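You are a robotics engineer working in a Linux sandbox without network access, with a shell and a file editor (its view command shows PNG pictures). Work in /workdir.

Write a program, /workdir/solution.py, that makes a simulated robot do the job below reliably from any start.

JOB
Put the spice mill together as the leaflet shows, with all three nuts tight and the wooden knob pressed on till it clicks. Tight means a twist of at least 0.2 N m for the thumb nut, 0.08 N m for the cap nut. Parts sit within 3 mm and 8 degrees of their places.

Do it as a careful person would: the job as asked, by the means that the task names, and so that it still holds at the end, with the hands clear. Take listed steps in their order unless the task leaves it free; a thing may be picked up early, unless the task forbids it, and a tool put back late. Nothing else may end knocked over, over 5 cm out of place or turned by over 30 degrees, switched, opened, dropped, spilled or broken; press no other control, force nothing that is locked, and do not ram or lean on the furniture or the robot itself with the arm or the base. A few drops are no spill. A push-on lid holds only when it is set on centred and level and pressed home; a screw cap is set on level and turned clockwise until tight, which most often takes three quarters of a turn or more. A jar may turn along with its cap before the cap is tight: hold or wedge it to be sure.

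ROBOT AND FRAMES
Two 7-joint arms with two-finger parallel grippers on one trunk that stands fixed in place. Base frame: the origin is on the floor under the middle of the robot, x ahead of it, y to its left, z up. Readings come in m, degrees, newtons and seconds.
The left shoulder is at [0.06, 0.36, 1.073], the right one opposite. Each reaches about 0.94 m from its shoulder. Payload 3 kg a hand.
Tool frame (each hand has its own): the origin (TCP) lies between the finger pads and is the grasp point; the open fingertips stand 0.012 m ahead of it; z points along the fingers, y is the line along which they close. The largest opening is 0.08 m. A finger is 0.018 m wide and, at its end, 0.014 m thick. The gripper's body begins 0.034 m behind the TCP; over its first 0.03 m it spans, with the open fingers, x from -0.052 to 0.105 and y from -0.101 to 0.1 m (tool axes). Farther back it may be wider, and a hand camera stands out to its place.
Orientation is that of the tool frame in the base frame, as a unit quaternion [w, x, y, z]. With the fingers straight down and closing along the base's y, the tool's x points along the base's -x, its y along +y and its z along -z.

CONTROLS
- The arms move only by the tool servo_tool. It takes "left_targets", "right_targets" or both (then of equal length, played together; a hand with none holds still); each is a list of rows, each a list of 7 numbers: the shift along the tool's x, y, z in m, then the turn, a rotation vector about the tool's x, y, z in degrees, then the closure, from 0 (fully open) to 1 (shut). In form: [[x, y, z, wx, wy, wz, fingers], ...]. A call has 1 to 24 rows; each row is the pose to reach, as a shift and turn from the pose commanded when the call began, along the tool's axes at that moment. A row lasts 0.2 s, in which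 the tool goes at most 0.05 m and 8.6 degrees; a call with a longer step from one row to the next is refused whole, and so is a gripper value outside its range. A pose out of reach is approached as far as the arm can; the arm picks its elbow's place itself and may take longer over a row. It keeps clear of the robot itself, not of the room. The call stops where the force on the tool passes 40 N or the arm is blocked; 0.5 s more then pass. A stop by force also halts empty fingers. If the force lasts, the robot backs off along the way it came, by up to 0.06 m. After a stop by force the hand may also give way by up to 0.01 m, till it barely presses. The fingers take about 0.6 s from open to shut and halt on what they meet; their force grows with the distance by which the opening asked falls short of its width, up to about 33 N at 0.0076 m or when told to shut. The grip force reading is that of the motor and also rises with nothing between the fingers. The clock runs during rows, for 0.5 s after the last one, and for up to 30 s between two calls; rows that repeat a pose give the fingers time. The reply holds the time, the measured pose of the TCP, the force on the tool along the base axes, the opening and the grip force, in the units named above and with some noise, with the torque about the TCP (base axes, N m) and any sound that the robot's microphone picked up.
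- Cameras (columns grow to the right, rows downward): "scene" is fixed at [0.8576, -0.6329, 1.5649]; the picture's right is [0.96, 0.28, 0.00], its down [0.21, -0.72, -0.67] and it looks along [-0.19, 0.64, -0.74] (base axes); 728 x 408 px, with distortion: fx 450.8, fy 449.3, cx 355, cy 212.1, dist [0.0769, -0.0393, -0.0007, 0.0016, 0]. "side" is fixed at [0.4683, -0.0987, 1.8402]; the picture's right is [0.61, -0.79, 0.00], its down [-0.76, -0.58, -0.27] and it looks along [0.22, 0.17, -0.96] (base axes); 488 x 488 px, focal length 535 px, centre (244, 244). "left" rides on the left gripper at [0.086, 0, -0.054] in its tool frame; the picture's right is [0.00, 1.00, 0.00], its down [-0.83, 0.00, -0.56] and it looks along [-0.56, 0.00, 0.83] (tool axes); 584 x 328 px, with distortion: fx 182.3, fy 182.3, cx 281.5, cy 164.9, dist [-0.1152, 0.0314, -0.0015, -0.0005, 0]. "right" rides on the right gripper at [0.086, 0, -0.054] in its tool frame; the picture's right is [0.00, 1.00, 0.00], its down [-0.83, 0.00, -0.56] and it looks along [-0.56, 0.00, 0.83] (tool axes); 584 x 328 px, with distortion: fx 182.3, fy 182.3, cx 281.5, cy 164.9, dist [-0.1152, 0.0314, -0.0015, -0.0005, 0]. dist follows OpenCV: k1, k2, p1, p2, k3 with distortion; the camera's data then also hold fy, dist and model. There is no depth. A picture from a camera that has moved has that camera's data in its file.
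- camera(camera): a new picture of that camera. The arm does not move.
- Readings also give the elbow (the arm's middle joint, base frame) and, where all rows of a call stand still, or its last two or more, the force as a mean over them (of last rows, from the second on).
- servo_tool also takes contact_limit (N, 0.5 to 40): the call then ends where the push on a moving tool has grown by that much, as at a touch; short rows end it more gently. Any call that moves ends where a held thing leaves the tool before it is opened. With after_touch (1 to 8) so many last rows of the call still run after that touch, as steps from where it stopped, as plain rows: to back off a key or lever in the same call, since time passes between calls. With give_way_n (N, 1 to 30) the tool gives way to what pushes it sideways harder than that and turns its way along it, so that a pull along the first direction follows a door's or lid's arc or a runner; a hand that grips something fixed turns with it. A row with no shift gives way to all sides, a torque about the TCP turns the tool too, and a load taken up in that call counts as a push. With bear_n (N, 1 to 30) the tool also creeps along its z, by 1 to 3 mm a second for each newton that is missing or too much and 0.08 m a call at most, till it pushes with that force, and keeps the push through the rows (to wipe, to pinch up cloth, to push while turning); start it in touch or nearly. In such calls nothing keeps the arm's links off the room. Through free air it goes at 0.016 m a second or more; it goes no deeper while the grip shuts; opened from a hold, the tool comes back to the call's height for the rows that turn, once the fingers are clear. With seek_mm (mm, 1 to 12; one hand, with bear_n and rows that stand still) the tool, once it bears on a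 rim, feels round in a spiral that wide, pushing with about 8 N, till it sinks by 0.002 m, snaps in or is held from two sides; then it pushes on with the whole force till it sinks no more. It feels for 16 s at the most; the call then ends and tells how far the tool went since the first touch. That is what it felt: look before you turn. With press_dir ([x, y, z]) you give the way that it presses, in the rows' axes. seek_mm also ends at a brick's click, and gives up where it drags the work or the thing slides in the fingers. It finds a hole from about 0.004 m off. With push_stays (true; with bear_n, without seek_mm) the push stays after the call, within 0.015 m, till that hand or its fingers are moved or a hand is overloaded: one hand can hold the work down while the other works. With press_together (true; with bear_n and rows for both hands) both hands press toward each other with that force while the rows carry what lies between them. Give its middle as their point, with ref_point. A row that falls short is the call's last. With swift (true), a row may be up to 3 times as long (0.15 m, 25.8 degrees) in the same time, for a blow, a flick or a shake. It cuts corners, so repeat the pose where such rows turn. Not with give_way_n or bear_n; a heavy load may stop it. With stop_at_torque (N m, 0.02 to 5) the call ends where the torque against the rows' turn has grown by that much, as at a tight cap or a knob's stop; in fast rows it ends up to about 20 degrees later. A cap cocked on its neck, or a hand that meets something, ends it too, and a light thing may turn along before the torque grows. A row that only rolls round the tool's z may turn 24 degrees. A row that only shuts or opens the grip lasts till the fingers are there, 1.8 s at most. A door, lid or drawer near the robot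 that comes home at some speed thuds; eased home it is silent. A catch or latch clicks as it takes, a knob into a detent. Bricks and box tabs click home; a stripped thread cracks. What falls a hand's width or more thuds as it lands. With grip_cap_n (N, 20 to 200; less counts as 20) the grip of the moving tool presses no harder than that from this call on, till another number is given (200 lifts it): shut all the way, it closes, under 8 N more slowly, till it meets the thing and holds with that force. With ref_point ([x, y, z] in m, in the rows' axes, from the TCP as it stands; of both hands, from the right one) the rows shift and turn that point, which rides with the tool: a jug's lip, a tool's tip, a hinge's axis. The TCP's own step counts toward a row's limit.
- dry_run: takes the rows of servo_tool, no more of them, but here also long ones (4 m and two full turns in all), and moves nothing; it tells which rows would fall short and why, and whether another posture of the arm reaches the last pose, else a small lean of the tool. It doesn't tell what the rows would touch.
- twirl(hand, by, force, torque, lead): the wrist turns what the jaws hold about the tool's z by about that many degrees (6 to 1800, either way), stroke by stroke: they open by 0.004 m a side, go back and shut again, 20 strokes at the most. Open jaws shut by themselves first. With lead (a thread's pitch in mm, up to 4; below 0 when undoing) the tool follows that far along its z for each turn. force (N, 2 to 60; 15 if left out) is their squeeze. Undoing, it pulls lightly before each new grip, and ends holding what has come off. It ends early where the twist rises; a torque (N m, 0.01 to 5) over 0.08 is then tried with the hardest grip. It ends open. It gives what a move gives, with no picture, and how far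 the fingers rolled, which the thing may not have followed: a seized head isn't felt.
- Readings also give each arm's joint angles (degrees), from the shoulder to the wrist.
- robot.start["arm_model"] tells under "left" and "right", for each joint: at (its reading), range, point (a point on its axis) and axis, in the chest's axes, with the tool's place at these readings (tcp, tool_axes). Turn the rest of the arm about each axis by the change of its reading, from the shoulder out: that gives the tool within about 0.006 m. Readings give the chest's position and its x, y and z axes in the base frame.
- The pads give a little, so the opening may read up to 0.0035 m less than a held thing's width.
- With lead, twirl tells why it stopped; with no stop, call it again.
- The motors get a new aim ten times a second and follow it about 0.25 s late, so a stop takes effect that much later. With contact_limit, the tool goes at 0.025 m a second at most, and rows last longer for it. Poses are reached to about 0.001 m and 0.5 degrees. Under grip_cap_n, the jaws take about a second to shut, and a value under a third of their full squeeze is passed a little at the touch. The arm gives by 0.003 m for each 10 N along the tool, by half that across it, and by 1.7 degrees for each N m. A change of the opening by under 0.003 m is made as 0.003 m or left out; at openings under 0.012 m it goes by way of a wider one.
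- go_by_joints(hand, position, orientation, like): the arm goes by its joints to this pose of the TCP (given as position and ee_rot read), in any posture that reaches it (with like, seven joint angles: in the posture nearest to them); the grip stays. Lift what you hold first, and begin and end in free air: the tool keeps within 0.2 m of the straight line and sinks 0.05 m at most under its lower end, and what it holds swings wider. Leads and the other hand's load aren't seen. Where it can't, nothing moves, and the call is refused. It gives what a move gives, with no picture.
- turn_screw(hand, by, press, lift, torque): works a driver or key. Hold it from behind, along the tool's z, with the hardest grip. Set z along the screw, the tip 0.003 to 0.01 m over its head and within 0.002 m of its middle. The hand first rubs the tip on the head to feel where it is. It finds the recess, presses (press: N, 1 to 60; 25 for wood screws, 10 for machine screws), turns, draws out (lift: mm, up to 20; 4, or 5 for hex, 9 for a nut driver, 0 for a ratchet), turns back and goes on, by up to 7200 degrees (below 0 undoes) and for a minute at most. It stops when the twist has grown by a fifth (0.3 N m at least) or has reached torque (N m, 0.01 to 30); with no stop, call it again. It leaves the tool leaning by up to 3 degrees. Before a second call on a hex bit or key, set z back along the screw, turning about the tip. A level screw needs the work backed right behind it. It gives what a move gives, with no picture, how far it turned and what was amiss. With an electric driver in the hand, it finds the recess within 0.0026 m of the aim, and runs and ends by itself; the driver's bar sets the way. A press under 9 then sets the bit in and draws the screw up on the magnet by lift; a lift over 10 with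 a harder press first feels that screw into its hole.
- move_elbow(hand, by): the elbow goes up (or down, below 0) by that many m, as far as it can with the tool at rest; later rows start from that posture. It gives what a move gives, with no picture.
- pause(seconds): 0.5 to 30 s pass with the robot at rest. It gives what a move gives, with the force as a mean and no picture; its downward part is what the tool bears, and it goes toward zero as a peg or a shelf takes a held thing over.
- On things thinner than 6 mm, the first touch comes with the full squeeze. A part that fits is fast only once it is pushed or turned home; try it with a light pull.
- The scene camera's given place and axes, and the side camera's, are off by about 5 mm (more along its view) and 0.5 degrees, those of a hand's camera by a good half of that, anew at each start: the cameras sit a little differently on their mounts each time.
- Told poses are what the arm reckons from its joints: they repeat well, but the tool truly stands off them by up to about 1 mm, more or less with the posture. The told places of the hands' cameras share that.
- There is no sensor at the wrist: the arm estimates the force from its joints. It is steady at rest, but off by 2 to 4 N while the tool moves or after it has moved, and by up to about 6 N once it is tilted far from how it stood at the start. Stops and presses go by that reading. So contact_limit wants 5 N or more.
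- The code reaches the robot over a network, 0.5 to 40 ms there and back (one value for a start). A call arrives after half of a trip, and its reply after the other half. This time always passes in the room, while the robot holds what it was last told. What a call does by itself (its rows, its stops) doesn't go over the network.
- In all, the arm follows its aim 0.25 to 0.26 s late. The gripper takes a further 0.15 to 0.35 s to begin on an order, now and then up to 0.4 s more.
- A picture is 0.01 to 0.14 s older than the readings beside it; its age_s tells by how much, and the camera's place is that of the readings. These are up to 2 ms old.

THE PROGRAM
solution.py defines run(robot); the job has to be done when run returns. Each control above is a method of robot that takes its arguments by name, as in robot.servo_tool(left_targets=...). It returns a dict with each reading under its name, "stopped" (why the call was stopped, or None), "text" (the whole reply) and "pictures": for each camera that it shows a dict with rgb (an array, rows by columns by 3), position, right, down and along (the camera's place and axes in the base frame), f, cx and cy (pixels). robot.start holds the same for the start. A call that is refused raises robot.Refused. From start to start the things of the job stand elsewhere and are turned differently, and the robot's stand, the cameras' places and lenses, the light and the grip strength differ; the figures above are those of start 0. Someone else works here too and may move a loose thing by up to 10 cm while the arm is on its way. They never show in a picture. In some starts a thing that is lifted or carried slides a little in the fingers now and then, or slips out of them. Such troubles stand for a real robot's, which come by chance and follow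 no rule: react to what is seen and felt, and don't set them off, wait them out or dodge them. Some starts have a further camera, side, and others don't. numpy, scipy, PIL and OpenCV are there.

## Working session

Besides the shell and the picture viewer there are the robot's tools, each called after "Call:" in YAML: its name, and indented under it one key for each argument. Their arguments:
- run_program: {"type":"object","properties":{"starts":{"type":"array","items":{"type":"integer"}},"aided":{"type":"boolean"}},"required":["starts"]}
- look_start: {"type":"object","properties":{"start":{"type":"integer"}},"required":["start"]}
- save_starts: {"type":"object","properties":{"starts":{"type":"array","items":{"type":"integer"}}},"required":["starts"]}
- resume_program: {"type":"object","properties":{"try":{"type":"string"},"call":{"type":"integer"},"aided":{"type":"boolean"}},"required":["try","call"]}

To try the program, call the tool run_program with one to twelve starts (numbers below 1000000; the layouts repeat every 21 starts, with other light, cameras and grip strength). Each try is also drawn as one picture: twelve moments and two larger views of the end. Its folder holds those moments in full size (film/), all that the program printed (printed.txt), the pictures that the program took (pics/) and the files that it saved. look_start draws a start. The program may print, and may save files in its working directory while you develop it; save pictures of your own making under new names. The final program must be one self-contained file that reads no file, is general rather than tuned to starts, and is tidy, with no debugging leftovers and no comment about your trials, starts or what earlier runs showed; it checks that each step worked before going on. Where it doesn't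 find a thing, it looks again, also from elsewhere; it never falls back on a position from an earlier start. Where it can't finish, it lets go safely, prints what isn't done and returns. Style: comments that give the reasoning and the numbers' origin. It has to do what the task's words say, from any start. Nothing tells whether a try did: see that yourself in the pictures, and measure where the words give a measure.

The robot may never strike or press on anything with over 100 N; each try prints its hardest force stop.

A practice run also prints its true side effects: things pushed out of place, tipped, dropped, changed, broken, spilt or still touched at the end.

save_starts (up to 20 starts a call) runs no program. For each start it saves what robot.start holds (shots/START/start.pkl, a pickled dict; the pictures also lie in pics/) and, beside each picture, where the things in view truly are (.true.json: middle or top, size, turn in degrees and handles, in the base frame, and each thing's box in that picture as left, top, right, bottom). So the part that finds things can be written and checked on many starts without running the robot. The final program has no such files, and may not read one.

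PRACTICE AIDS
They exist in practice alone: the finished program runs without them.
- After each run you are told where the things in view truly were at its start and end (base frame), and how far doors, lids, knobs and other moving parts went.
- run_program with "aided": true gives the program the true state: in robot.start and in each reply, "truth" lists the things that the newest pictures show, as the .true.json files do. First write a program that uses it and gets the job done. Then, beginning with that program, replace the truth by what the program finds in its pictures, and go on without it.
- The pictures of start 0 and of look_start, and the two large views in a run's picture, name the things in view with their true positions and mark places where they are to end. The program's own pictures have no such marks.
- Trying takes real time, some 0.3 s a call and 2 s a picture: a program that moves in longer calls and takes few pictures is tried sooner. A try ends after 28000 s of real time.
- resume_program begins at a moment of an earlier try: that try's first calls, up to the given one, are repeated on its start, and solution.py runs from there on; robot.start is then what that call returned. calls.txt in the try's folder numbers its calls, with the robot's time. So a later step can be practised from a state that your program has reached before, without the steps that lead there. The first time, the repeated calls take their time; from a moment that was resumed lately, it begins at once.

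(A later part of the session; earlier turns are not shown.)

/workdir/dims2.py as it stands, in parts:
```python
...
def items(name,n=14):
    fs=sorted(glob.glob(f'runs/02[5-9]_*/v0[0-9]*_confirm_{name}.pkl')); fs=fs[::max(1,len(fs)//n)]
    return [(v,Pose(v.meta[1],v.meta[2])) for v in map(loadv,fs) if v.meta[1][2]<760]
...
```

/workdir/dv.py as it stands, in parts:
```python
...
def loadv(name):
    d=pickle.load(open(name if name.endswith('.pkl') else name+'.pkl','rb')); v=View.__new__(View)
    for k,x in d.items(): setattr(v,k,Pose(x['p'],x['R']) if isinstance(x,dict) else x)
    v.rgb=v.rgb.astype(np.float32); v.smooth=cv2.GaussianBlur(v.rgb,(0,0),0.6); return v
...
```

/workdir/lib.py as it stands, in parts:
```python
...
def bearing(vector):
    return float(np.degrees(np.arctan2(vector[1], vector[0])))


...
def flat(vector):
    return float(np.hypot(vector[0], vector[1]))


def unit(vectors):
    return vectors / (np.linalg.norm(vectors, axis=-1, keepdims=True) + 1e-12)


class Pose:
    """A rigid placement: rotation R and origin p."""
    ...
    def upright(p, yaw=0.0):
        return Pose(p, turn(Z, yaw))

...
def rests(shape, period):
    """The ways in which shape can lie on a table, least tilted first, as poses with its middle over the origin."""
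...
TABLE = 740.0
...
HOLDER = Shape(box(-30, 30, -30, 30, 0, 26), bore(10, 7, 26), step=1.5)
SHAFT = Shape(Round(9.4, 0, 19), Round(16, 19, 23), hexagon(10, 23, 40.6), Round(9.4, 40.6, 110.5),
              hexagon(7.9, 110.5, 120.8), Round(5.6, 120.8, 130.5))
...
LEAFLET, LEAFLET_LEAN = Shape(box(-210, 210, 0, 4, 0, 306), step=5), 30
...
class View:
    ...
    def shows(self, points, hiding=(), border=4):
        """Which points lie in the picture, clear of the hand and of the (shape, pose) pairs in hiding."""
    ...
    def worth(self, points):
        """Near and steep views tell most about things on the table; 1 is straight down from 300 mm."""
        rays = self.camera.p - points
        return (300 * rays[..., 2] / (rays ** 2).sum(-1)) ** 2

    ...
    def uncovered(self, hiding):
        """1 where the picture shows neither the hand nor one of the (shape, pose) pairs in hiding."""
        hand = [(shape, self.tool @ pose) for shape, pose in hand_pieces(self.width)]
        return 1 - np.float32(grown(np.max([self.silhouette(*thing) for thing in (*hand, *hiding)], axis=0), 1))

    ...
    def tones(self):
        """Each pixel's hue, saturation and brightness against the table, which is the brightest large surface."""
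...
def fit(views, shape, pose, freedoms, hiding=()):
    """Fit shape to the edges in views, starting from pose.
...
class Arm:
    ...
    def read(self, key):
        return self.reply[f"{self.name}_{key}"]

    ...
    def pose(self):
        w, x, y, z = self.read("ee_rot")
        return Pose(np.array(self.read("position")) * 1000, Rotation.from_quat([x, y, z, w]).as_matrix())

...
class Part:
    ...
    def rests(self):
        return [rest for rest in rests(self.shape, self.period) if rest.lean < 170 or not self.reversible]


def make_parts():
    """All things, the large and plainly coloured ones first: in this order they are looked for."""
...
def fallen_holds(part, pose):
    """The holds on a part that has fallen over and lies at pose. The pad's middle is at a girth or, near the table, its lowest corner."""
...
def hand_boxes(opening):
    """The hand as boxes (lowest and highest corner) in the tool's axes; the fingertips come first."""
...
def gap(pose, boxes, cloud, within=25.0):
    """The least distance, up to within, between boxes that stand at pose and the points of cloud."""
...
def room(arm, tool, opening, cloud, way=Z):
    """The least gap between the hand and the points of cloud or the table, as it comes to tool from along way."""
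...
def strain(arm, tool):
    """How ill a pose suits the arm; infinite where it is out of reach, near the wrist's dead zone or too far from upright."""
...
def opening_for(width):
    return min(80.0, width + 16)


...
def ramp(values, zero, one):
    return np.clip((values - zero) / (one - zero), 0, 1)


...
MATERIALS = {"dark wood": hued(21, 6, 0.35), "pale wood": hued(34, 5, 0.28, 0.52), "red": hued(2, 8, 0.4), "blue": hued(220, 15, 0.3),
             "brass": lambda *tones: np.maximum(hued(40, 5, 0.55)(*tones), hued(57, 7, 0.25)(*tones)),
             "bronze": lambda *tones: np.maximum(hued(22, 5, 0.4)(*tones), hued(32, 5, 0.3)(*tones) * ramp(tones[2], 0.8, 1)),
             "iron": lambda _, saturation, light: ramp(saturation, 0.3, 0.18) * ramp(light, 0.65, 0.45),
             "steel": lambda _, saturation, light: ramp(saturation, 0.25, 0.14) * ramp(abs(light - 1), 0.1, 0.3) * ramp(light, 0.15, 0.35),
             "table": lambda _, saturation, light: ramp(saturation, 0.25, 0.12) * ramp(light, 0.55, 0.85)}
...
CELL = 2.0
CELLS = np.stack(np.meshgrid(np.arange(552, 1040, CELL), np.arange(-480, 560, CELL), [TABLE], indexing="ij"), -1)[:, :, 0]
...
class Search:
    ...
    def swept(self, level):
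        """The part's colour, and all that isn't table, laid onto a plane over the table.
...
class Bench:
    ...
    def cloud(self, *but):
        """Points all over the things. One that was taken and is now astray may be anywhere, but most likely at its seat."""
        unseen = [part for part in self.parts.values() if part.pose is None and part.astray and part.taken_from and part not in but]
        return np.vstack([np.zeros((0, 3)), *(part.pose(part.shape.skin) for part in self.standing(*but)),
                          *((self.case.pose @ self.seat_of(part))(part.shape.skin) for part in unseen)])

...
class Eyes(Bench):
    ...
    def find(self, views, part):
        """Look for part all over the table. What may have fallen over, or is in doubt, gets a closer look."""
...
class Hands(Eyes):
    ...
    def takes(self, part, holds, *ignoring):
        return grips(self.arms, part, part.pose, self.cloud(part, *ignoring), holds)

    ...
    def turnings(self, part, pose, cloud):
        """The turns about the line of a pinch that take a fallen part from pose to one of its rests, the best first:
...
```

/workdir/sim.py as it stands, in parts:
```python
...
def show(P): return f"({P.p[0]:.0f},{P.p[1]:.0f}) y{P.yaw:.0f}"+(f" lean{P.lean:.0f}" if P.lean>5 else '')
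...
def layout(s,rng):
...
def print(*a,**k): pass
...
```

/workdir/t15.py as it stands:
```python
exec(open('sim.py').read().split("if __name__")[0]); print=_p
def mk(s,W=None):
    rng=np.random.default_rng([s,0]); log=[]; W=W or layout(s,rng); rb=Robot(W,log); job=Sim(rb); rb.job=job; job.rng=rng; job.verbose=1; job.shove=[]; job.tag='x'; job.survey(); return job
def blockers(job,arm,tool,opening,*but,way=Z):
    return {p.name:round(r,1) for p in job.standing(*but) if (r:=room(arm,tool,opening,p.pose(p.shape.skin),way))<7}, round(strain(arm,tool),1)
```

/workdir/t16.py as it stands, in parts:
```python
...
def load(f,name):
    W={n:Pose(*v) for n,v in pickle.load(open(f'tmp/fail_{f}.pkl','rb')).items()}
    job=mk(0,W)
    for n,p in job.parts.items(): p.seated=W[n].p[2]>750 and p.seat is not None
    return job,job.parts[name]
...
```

View /workdir/o.png

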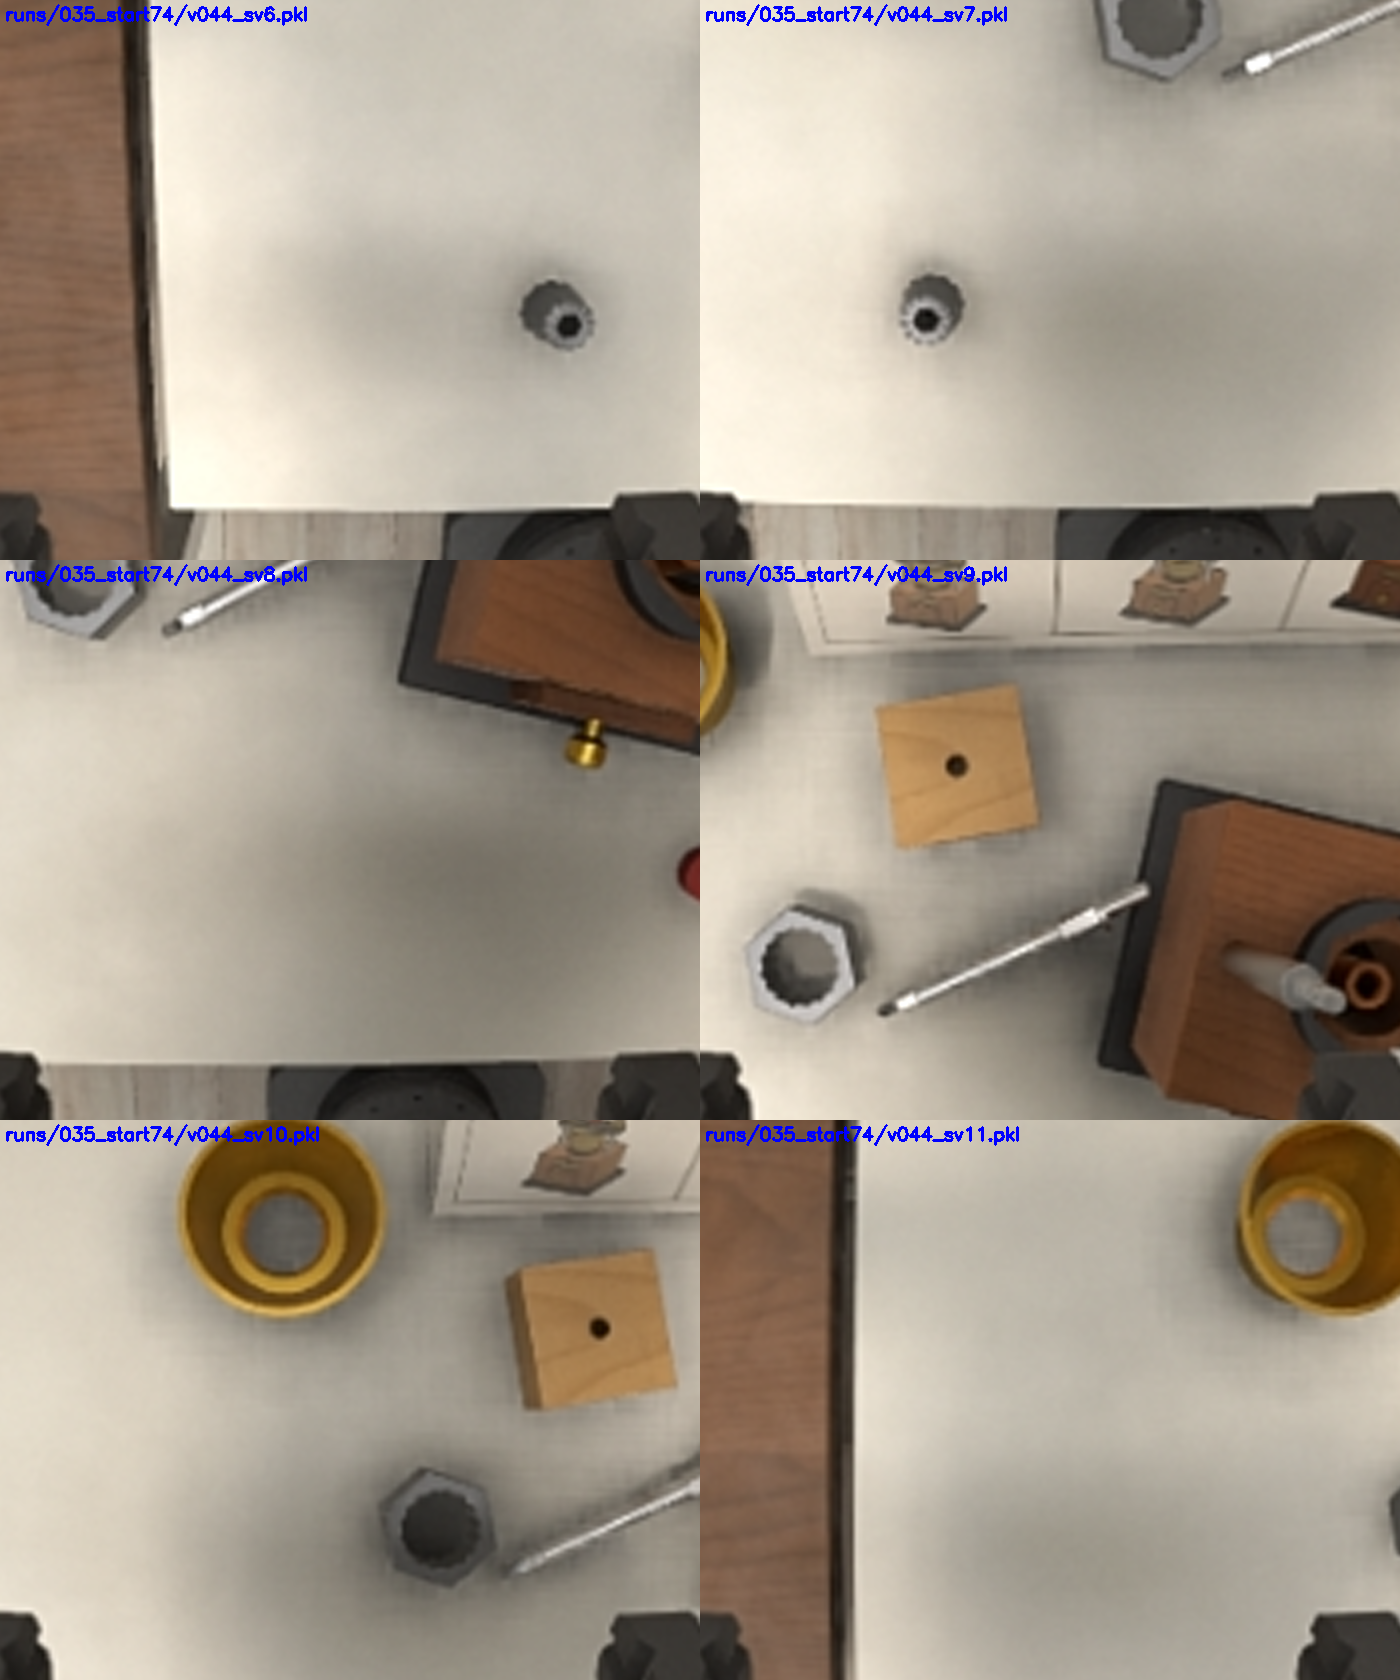

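```bash
cd /workdir && cat > t17.py <<'E'
import glob,re,sys
n=0
for d in sorted(glob.glob('runs/0[23]*')):
    try: L=open(d+'/log.txt').read().splitlines()
    except: continue
    picks=0
    for i,l in enumerate(L):
        if 'grasped' in l: g=l; picks+=1
        if l.startswith('MISHAP') and ('w=0.0' in l or 'left the tool' in l):
            t0=float(re.search(r't=(\d+)',g)[1]); m=re.search(r't=(\d+) p=\[([^\]]*)\]',l)
            tr=[x for x in L[i+1:i+4] if 'truth' in x]; sv=next((x for x in L[i+1:i+12] if 'survey' in x),'')
            print(d[5:],'pick',picks,'dt',float(m[1])-t0,'from',re.sub(r'\s+',' ',re.search(r'p=\[([^\]]*)\]',g)[1]),'at',re.sub(r'\s+',' ',m[2]),'|',re.sub(r'\s+',' ',tr[0][10:]) if tr else '',sv[sv.find('{'):])
E
python t17.py
```

```text
Traceback (most recent call last):
  File "/workdir/t17.py", line 10, in <module>
    t0=float(re.search(r't=(\d+)',g)[1]); m=re.search(r't=(\d+) p=\[([^\]]*)\]',l)
                                  ^
NameError: name 'g' is not defined
```

```bash
cd /workdir && sed -i "s/runs\/0\[23\]\*/runs\/03*/; s/    picks=0/    picks=0; g='t=0 p=[0]'/" t17.py && python t17.py; for d in runs/03[345]*; do echo -n "$(grep -c grasped $d/log.txt) "; done
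```

```text
031_start4 pick 5 dt 6.0 from 635.1 338.7 766.3 at 716.7 138.6 986.8 | ring [662. 222. 738.] tilt 78 | in case [-187.2 -55.3 -2. ] -145 {'ring': (668, 216, 740, 90)}
031_start4 pick 6 dt 3.0 from 665.5 216.3 764.7 at 665.3 216.8 832.2 | ring [669. 217. 740.] tilt 90 | in case [-180.8 -49.6 0. ] 110 {'ring': (669, 217, 740, 90)}
031_start4 pick 9 dt 4.0 from 902.8 266.8 778.8 at 902.3 266.7 897.2 | hopper [914. 268. 740.] tilt 0 | in case [-175.4 200.6 0. ] -25 {'ring': (758, 52, 824, 180)}
031_start4 pick 20 dt 3.0 from 678. -99. 757.1 at 678.2 -99. 882.5 | crank [701.8 -59.6 740. ] tilt 0 | in case [ 96.5 -78. 0. ] -96 {}
033_start21 pick 5 dt 5.0 from 911.4 377.4 779.4 at 844.2 269.9 998.8 | hopper [666. 479. 739.] tilt 145 | in case [-362.9 -178.3 -1. ] 154 {'hopper': (691, 532, 740, 180)}
033_start40 pick 5 dt 3.0 from 686.5 313.7 766.  at 687. 314.5 860.2 | ring [605. 293. 740.] tilt 180 | in case [-260.8 -37.3 0. ] 0 {'ring': (605, 293, 740, 180)}
033_start41 pick 5 dt 3.0 from 645.9 156.7 760.6 at 645.8 156.3 866.2 | cone [651. 160. 740.] tilt 0 | in case [ -54.5 -134.5 0. ] 55 {}
033_start41 pick 7 dt 1.0 from 632.1 374.5 765.9 at 632.6 374.1 789.4 | ring [638. 381. 740.] tilt 0 | in case [-265.4 -191.2 0. ] 3 {}
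033_start41 pick 11 dt 1.0 from  692.5 -104.2 766.  at  692.6 -104. 791.  | bush [ 695. -103. 740.] tilt 0 | in case [198.8 -42.8 0. ] -16 {}
034_start49 pick 7 dt 4.0 from 783.3 -60.4 766.9 at 758.2 -50.9 822.5 | bush [776. -55. 739.] tilt 17 | in case [150. -12. -1.] 29 {}
034_start49 pick 8 dt 8.0 from  825.7 -130.5 757.2 at 628.3 212. 882.1 | bridge [631. 241. 740.] tilt 2 | in case [-146. -157. 0.] -5 {}
034_start49 pick 14 dt 4.0 from 608.5 35.2 756.1 at 608.2 35.8 868.1 | crank [607.4 59.4 740. ] tilt 0 | in case [ 35.6 -180.6 0. ] 16 {}
034_start56 pick 10 dt 1.0 from  728.3 -142.8 758.8 at  728.6 -142.4 783.7 | thumb nut [ 723. -145. 740.] tilt 0 | in case [194.5 -0.4 0. ] 18 {}
034_start57 pick 4 dt 4.0 from 679.5 345.2 766.1 at 678.4 345.6 963.8 | ring [680. 330. 740.] tilt 1 | in case [-243.1 72.3 0. ] -56 {}
034_start59 pick 6 dt 1.0 from  838.3 -153.1 756.7 at  838.6 -153. 781.6 | bridge [ 839. -126. 740.] tilt 0 | in case [186.6 95. 0. ] 4 {}
035_start64 pick 9 dt 4.0 from  718.7 -202.5 758.5 at  719.9 -202.5 989.1 | thumb nut [ 683. -225. 740.] tilt 179 | in case [301.8 -65.3 0. ] 47 {'thumb nut': (683, -225, 740, 180)}
035_start67 pick 5 dt 3.0 from 635.8 338.1 765.5 at 635.7 337.9 874.4 | ring [597. 321. 740.] tilt 0 | in case [-299.5 -97.1 0. ] -47 {}
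035_start67 pick 12 dt 2.0 from 690. 174.2 766.9 at 689.7 175. 792.  | bush [685. 124. 740.] tilt 179 | in case [-87.8 -55.7 0. ] -125 {'bush': (685, 124, 740, 180)}
035_start68 pick 1 dt 2.0 from 587.9 -26.8 756.9 at 587.4 -27.4 811.1 | crank [571.8 -18.9 740. ] tilt 0 | in case [ -10.7 -188.2 0. ] 41 {}
035_start68 pick 5 dt 5.0 from 780.6 334.9 761.  at 781.2 334.3 995.5 | cone [788. 337. 744.] tilt 0 | in case [-223.5 169.8 4. ] -39 {}
035_start74 pick 2 dt 5.0 from 855.8 183.8 847.5 at  788.3 61.3 1023.1 | shaft [803. 96. 823.] tilt 7 | in case [-63.7 16.1 83. ] 14 {'shaft': (776, 162, 734, 97)}
035_start79 pick 9 dt 3.0 from 618.1 177.1 756.8 at 618. 176.9 864.9 | bridge [644. 176. 740.] tilt 0 | in case [-144.3 -45.8 0. ] 58 {}
6 4 16 18 16 15 16 18 6 0 17 14 3 16 14 16 14 16 15 14 17 14 12 17 15 14 2 14 16 17 16 14 
```

```bash
cd /workdir && cat > t18.py <<'E'
exec(open('t15.py').read())
def from_truth(f,lay):
    T=pickle.load(open(f,'rb')); W=layout(lay,None)
    for n,(p,R,raw) in T.items():
        if n in W and n!='leaflet': W[n]=Pose(p,R)
    W['shaft']=W['shaft'] if 'shaft' in T else W['shaft']
    job=mk(lay,W)
    for n,p in job.parts.items(): p.seated=W[n].p[2]>750 and p.seat is not None
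    return job
if __name__=='__main__':
    job=from_truth('runs/035_start67/v164_truth.pkl',4); p=job.parts['bush']; p.pose=Pose.upright([684.3,123.6,740],180)@p.rests[-1]; print(show(p.pose),p.pose.p,[round(r.lean) for r in p.rests])
    print({n:show(q.pose) for n,q in job.parts.items()})
    H=fallen_holds(p,p.pose); G=job.takes(p,H); print(len(H),len(G),len(job.takes(p,p.holds)))
    for (arm,h),c in G.items():
        t=p.pose@h.tool; print(arm.name,h.width,round(t.yaw),round(180-t.lean),c)
    print(job.turnings(p,p.pose,job.cloud(p)))
    for h in H:
        t=p.pose@h.tool
        for arm in job.arms:
            if strain(arm,t)<99 and gap(h.tool, hand_boxes(0)[8:], p.shape.walls) > 3:
                b=blockers(job,arm,t,opening_for(h.width),p,way=-t.R[:,2])[0]
                if len(b)<3 or len(b)>12: print(arm.name,h.width,round(t.yaw),round(180-t.lean),b if len(b)<3 else 'table',room(arm,t,opening_for(h.width),p.pose(p.shape.walls),-t.R[:,2]))
E
python t18.py | sed 's/np.float64//g' | cut -c1-700
```

```text
(684,124) y-0 lean180 [684.3  123.6  760.01] [0, 68, 90, 180]
{'case': '(759,51) y-75', 'leaflet': '(915,30) y-92 lean30', 'hopper': '(759,50) y-114', 'holder': '(784,222) y-75', 'shaft': '(758,51) y-94', 'drawer': '(709,39) y-78', 'bridge': '(760,49) y-76', 'crank': '(655,-70) y-81', 'spacer': '(707,-215) y-75', 'ring': '(637,343) y-124', 'bush': '(684,124) y-0 lean180', 'thumb nut': '(632,10) y-77', 'second thumb nut': '(814,-312) y-85', 'knob': '(715,-301) y-122', 'cap nut': '(899,-299) y-82', 'cone': '(759,51) y-167'}
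72 0 0
[]
right 23.4 -90 30 table 3.229473419497481
left 23.4 90 30 table 3.229473419497481
left 23.4 90 15 {'case': 0.0, 'bridge': 0.0} 7.800000000000022
left 23.4 90 50 table 3.790150645211156
right 23.4 -60 30 table 3.229473419497481
left 23.4 120 30 table 3.229473419497481
left 23.4 120 15 {'case': 0.0} 7.801697385539409
left 23.4 -30 30 table 3.229473419497481
left 23.4 -30 35 {'case': 0.0, 'bridge': 5.5} 7.806789057936395
right 23.4 -30 35 {'case': 0.0, 'bridge': 5.5} 7.806789057936395
left 23.4 -30 50 table 3.790150645211156
right 23.4 -30 50 table 3.790150645211156
left 23.4 150 30 table 3.229473419497481
right 23.4 150 30 table 3.229473419497481
left 23.4 150 15 {'case': 0.0} 7.806789057936395
right 23.4 150 15 {'case': 0.0} 7.806789057936395
left 23.4 0 30 table 3.229473419497481
left 23.4 0 35 {'case': 0.0, 'bridge': 4.7} 7.815273564664476
right 23.4 0 35 {'case': 0.0, 'bridge': 4.7} 7.815273564664476
left 23.4 0 50 table 3.790150645211156
right 23.4 0 50 table 3.790150645211156
left 23.4 180 30 table 3.229473419497481
right 23.4 180 30 table 3.229473419497481
left 23.4 180 15 {'case': 0.0, 'drawer': 0.0} 7.815273564664476
right 23.4 180 15 {'case': 0.0, 'drawer': 0.0} 7.815273564664476
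left 23.4 30 30 table 3.229473419497481
left 23.4 30 35 {'case': 0.0, 'drawer': 0.0} 7.802285383657885
right 23.4 30 35 {'case': 0.0, 'drawer': 0.0} 7.802285383657885
left 23.4 30 50 table 3.790150645211156
right 23.4 30 50 table 3.790150645211156
left 23.4 -150 30 table 3.229473419497481
right 23.4 -150 30 table 3.229473419497481
left 23.4 60 30 table 3.229473419497481
left 23.4 60 50 table 3.790150645211156
right 23.4 60 50 table 3.790150645211156
left 23.4 -120 30 table 3.229473419497481
right 23.4 -120 30 table 3.229473419497481
left 23.4 -120 35 {'case': 0.0, 'drawer': 2.8} 7.801697385539409
left 23.4 -120 50 table 3.790150645211156
```

```bash
cd /workdir && cat > t19.py <<'E'
exec(open('lib.py').read()); exec(open('dv.py').read().split('_servo=')[0])
import sys
rows=[]
for f in sys.argv[1:]:
    v=loadv(f); h,s,l=v.tones
    g=np.uint8(np.clip(v.smooth.mean(2),0,255)); m=cv2.medianBlur(g,21).astype(np.float32); rel=abs(v.smooth.mean(2)-m)/(m+10)
    a=MATERIALS['steel'](h,s,l); b=ramp(s,0.25,0.14)*ramp(rel,0.06,0.2)*ramp(l,0.15,0.35)
    rows.append(np.hstack([v.rgb[...,::-1],*(np.dstack([x*255]*3) for x in (a,b))]))
cv2.imwrite('o.png',np.vstack(rows))
E
python t19.py runs/035_start74/v044_sv{8,9,10}.pkl runs/033_start24/v101_sv{10,7}.pkl
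```

```text
[ WARN:0@0.614] global loadsave.cpp:1063 imwrite_ Unsupported depth image for selected encoder is fallbacked to CV_8U.
```

View /workdir/o.png

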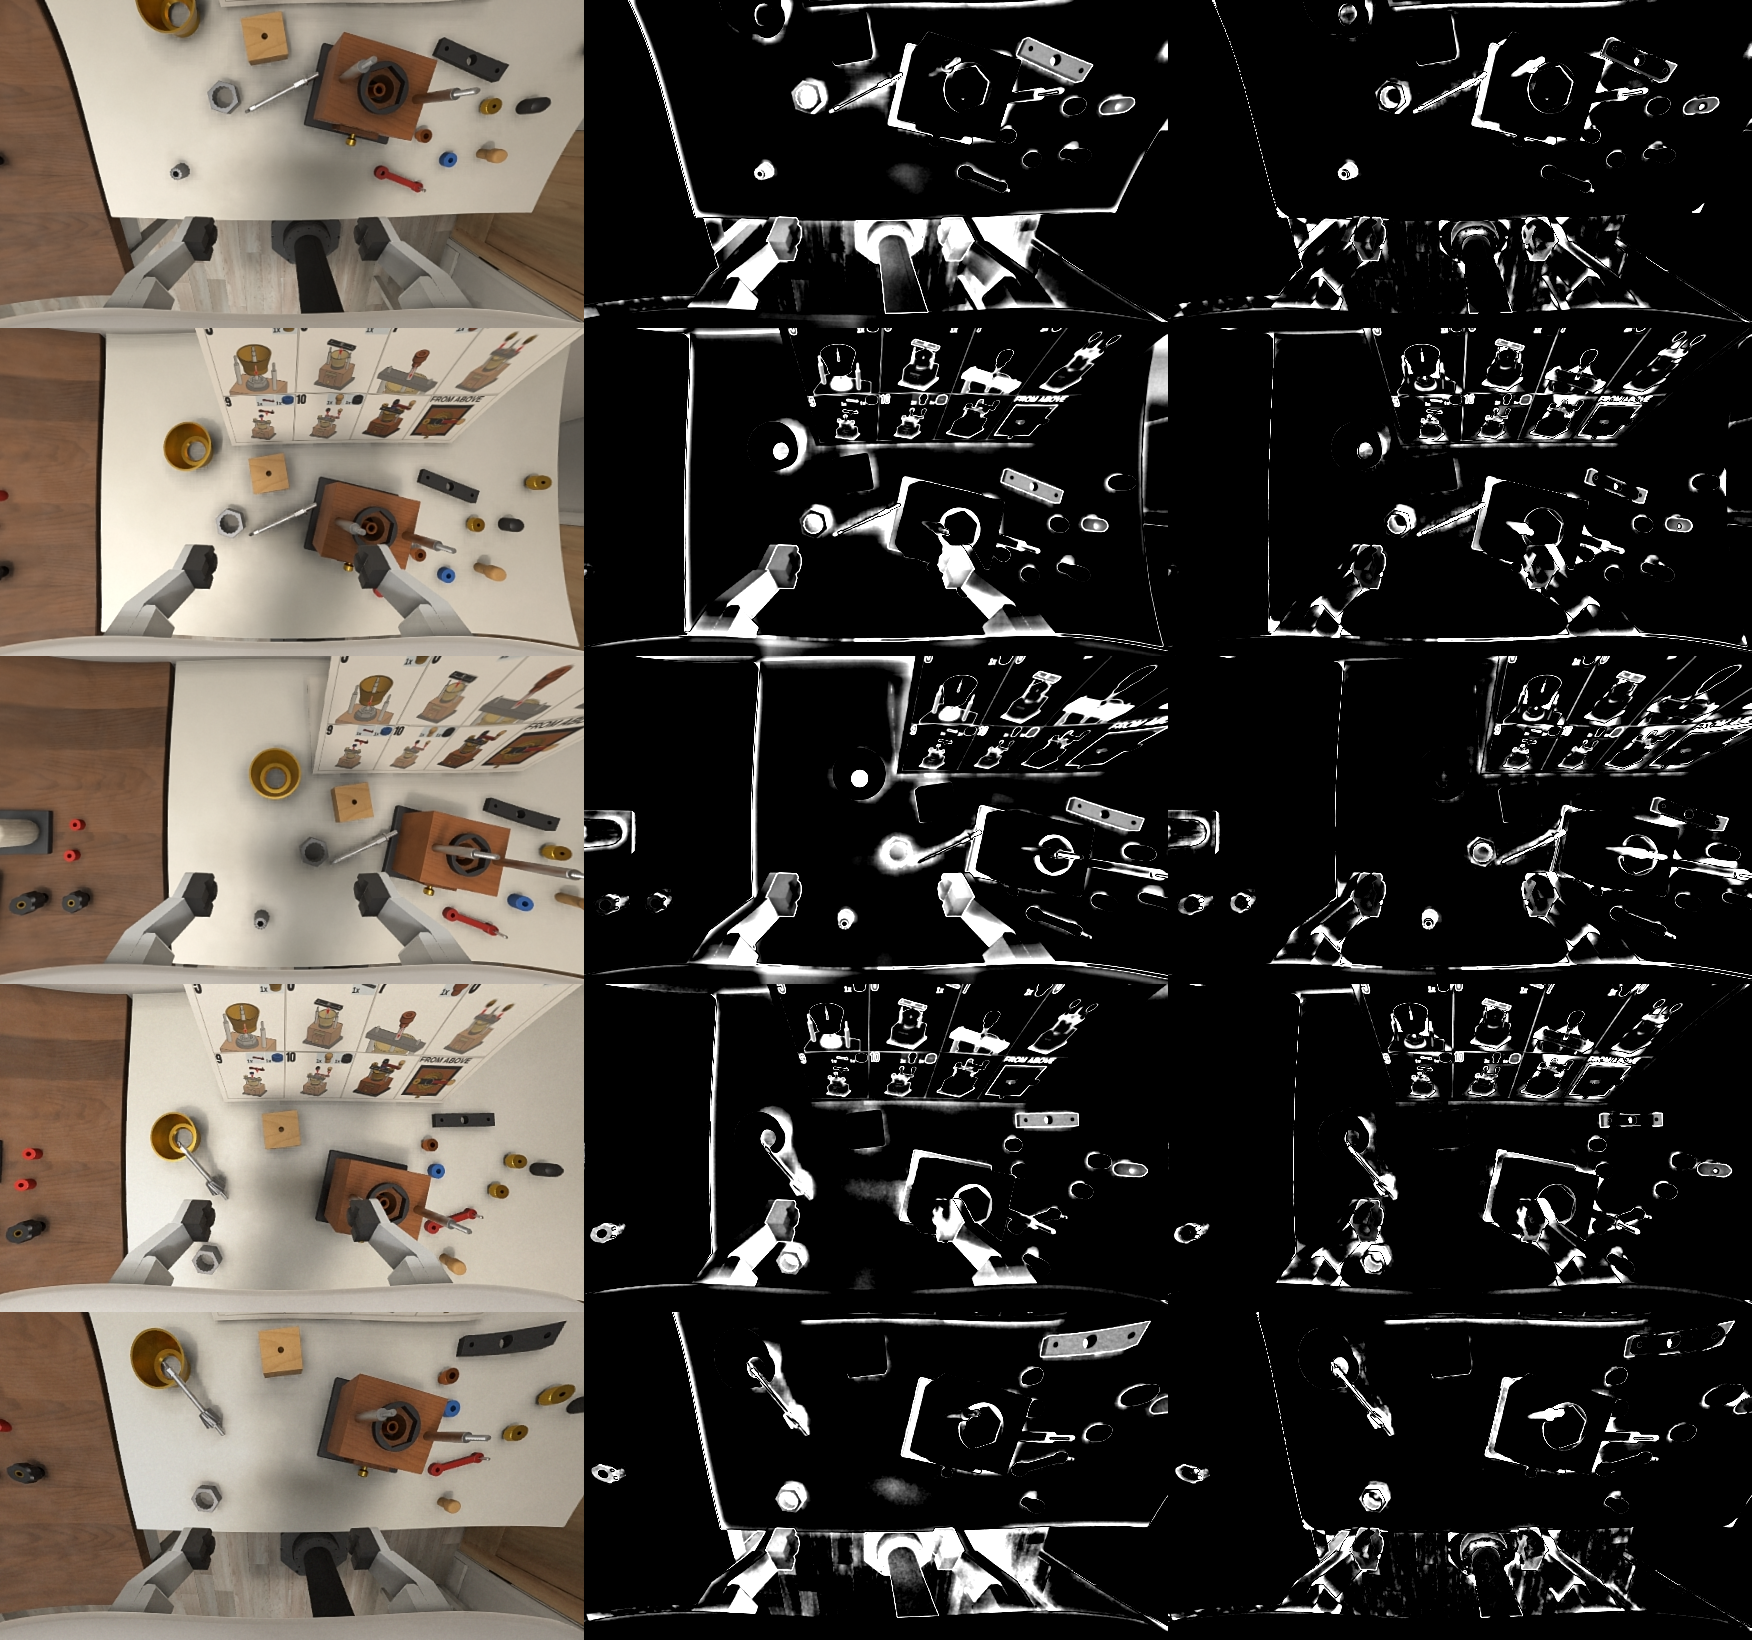

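```bash
cd /workdir && cat > t20.py <<'E'
exec(open('lib.py').read()); exec(open('dv.py').read().split('_servo=')[0])
import sys,glob
LF=pickle.load(open('leaflets.pkl','rb')); PARTS=make_parts()
class ShaftSearch(Search):
    def __init__(self, views, part, hiding):
        self.views, self.part, self.hiding, self.layers = views, part, hiding, []
        for view in views:
            grey, disc = np.log(view.smooth.mean(2) + 20), cv2.getStructuringElement(cv2.MORPH_ELLIPSE, (11, 11))
            lines = cv2.morphologyEx(grey, cv2.MORPH_CLOSE, disc) - cv2.morphologyEx(grey, cv2.MORPH_OPEN, disc)
            lines = cv2.GaussianBlur(np.float32(ramp(lines, 0.1, 0.35) * ramp(view.tones[1], 0.3, 0.18)), (0, 0), 1.2)
            self.layers.append(np.dstack([lines, lines, np.ones_like(lines)]) * cv2.erode(view.uncovered(hiding), np.ones((5, 5)))[..., None])
    def ranked(self, rests, near=None):
        levels = np.arange(4, 110, 4.0)
        volume = np.dstack([next(self.swept(level)) for level in levels])
        if near is not None:
            volume *= (np.hypot(*(CELLS - near)[..., :2].T).T < 100)[..., None]
        peaks = np.argwhere(volume == maximum_filter(volume, 4))
        peaks = peaks[np.argsort(-volume[tuple(peaks.T)])[:300]]
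        points = CELLS[peaks[:, 0], peaks[:, 1]] + Z * levels[peaks[:, 2], None]
        a, b = points[np.array([pair for pair in cKDTree(points).query_pairs(110) if np.linalg.norm(points[pair[0]] - points[pair[1]]) > 30]).T]
        along = unit(b - a)
        line = ((a + b) / 2)[:, None] + along[:, None] * np.arange(-110, 111, 5)[:, None]
        seen = map_coordinates(volume, np.moveaxis((line - CELLS[0, 0] - Z * 4) / [CELL, CELL, 4], -1, 0), order=1)
        sums = np.lib.stride_tricks.sliding_window_view(seen, 27, axis=1).mean(2)
        found, tried = [], []
        for index in np.argsort(-sums.max(1)):
            middle = line[index, sums[index].argmax() + 13]
            if len(tried) < 4 and all(np.linalg.norm(middle - other) > 50 for other in tried):
                tried.append(middle)
                for axis in (along[index], -along[index]):
                    side = unit(np.cross(Z, axis))
                    found.append((*self.judge(Pose(middle - axis * 65, np.c_[np.cross(side, axis), side, axis])),sums[index].max()))
        return sorted(found, key=lambda found: -found[0])
    def judge(self, pose):
        middle = pose([0, 0, 65])
        hiding = [(other, place) for other, place in self.hiding if flat(place.p - middle) < 200]
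        views = sorted(self.views, key=lambda view: -view.shows(pose(SHAFT.skin[::7]), hiding).mean() * view.worth(middle))[:3]
        for along,across in ((14,2),(3,0)):
            up, side, axis = pose.R.T
            pose, quality = fit(views, SHAFT, pose, [("slide", axis, along), ("slide", side, across), ("slide", up, across), ("spin", up, 0, middle), ("spin", side, across, middle)], hiding)
        return quality, pose
def scene(d,n):
    lay=int(d.split('start')[1])%21; T=pickle.load(open(f'{d}/v{n}_truth.pkl','rb'))
    views=[loadv(f'{d}/v{n}_sv{i}.pkl') for i in range(12)]
    hid=[(PARTS[k].shape,Pose(p,R)) for k,(p,R,raw) in T.items() if k in PARTS and k not in('shaft','leaflet') and raw['tilt']<10]+[(LEAFLET,Pose(*LF.get(lay,LF[6])))]
    if 'holder' not in T:
        v=pickle.load(open('layouts.pkl','rb'))[lay]['shaft']; hid.append((HOLDER,Pose.upright([v[0],v[1],TABLE],v[2])))
    return views,hid,T
if __name__=='__main__':
  for d,n in [a.split(':') for a in sys.argv[1:]]:
    views,hid,T=scene('runs/'+d,n); t0=time.time()
    print(d,n,T['shaft'][2]['centre'],T['shaft'][2]['tilt'],T['shaft'][2]['yaw'])
    S=ShaftSearch(views,PARTS['shaft'],hid)
    for q,P,s in S.ranked(None)[:5]: print('  ',round(q,2),round(s,2),P([0,0,65]).round(1),round(P.lean,1),round(bearing(P.R[:,2])))
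    print(time.time()-t0)
E
ls runs/034_start54/*truth* runs/033_start24/*truth*; python t20.py 035_start74:044 035_start74:066 035_start74:088 033_start24:101 034_start54:170
```

```text
runs/033_start24/v001_truth.pkl
runs/033_start24/v101_truth.pkl
runs/033_start24/v119_truth.pkl
runs/033_start24/v143_truth.pkl
runs/033_start24/v164_truth.pkl
runs/033_start24/v181_truth.pkl
runs/033_start24/v205_truth.pkl
runs/034_start54/v001_truth.pkl
runs/034_start54/v054_truth.pkl
runs/034_start54/v170_truth.pkl
runs/034_start54/v199_truth.pkl
runs/034_start54/v220_truth.pkl
runs/034_start54/v242_truth.pkl
runs/034_start54/v276_truth.pkl
runs/034_start54/v297_truth.pkl
runs/034_start54/v321_truth.pkl
035_start74 044 [0.776, 0.162, 0.751] 97 116.0
   0.56 0.55 [787.5 143.9 762. ] 115.3 116
   0.54 0.55 [786.8 146.6 756.6] 80.6 -64
   0.44 0.64 [969.8 218.2 793.9] 42.9 125
   0.35 0.67 [799.9 112.7 811.7] 156.8 114
   0.34 0.67 [801.7 105.7 814.4] 15.7 -65
3.95112681388855
035_start74 066 [0.776, 0.162, 0.751] 97 116.0
   0.6 0.68 [776.8 161.5 745. ] 100.0 117
   0.52 0.68 [776.4 161.5 745.4] 81.1 -64
   0.42 0.67 [974.8 227.  786.2] 40.0 135
   0.41 0.67 [973.8 225.1 787.6] 140.1 -43
   0.4 0.66 [792.2 111.7 801.9] 13.7 -150
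3.8999147415161133
035_start74 088 [0.776, 0.162, 0.751] 97 116.0
   0.66 0.53 [778.4 162.8 750. ] 98.6 117
   0.49 0.53 [775.8 161.8 743.3] 86.2 -63
   0.45 0.57 [793.2 123.7 780.1] 152.9 104
   0.41 0.57 [795.5 116.5 790. ] 23.6 -72
   0.4 0.6 [974.4 233.9 785.6] 29.7 166
3.5619232654571533
033_start24 101 [0.785, 0.343, 0.77] 66 -45.0
   0.39 0.42 [571.5  72.5 790.6] 32.2 -6
   0.39 0.42 [571.1  74.7 789.7] 148.7 173
   0.38 0.47 [761.7 323.6 757.1] 166.2 -106
   0.38 0.47 [761.2 326.5 774.4] 11.2 73
   0.34 0.43 [567.  464.2 784.9] 146.1 154
3.2835512161254883
034_start54 170 [0.784, 0.219, 0.771] 90 -58.0
   0.4 0.61 [753.8 194.  801.8] 13.2 -45
   0.4 0.61 [752.1 194.8 772.1] 171.2 146
   0.36 0.43 [580.2 -97.2 805.6] 147.2 161
   0.32 0.43 [588.2 -95.6 818.6] 33.1 -10
   0.3 0.43 [579.3 512.4 788.6] 31.7 -18
3.4697210788726807
```

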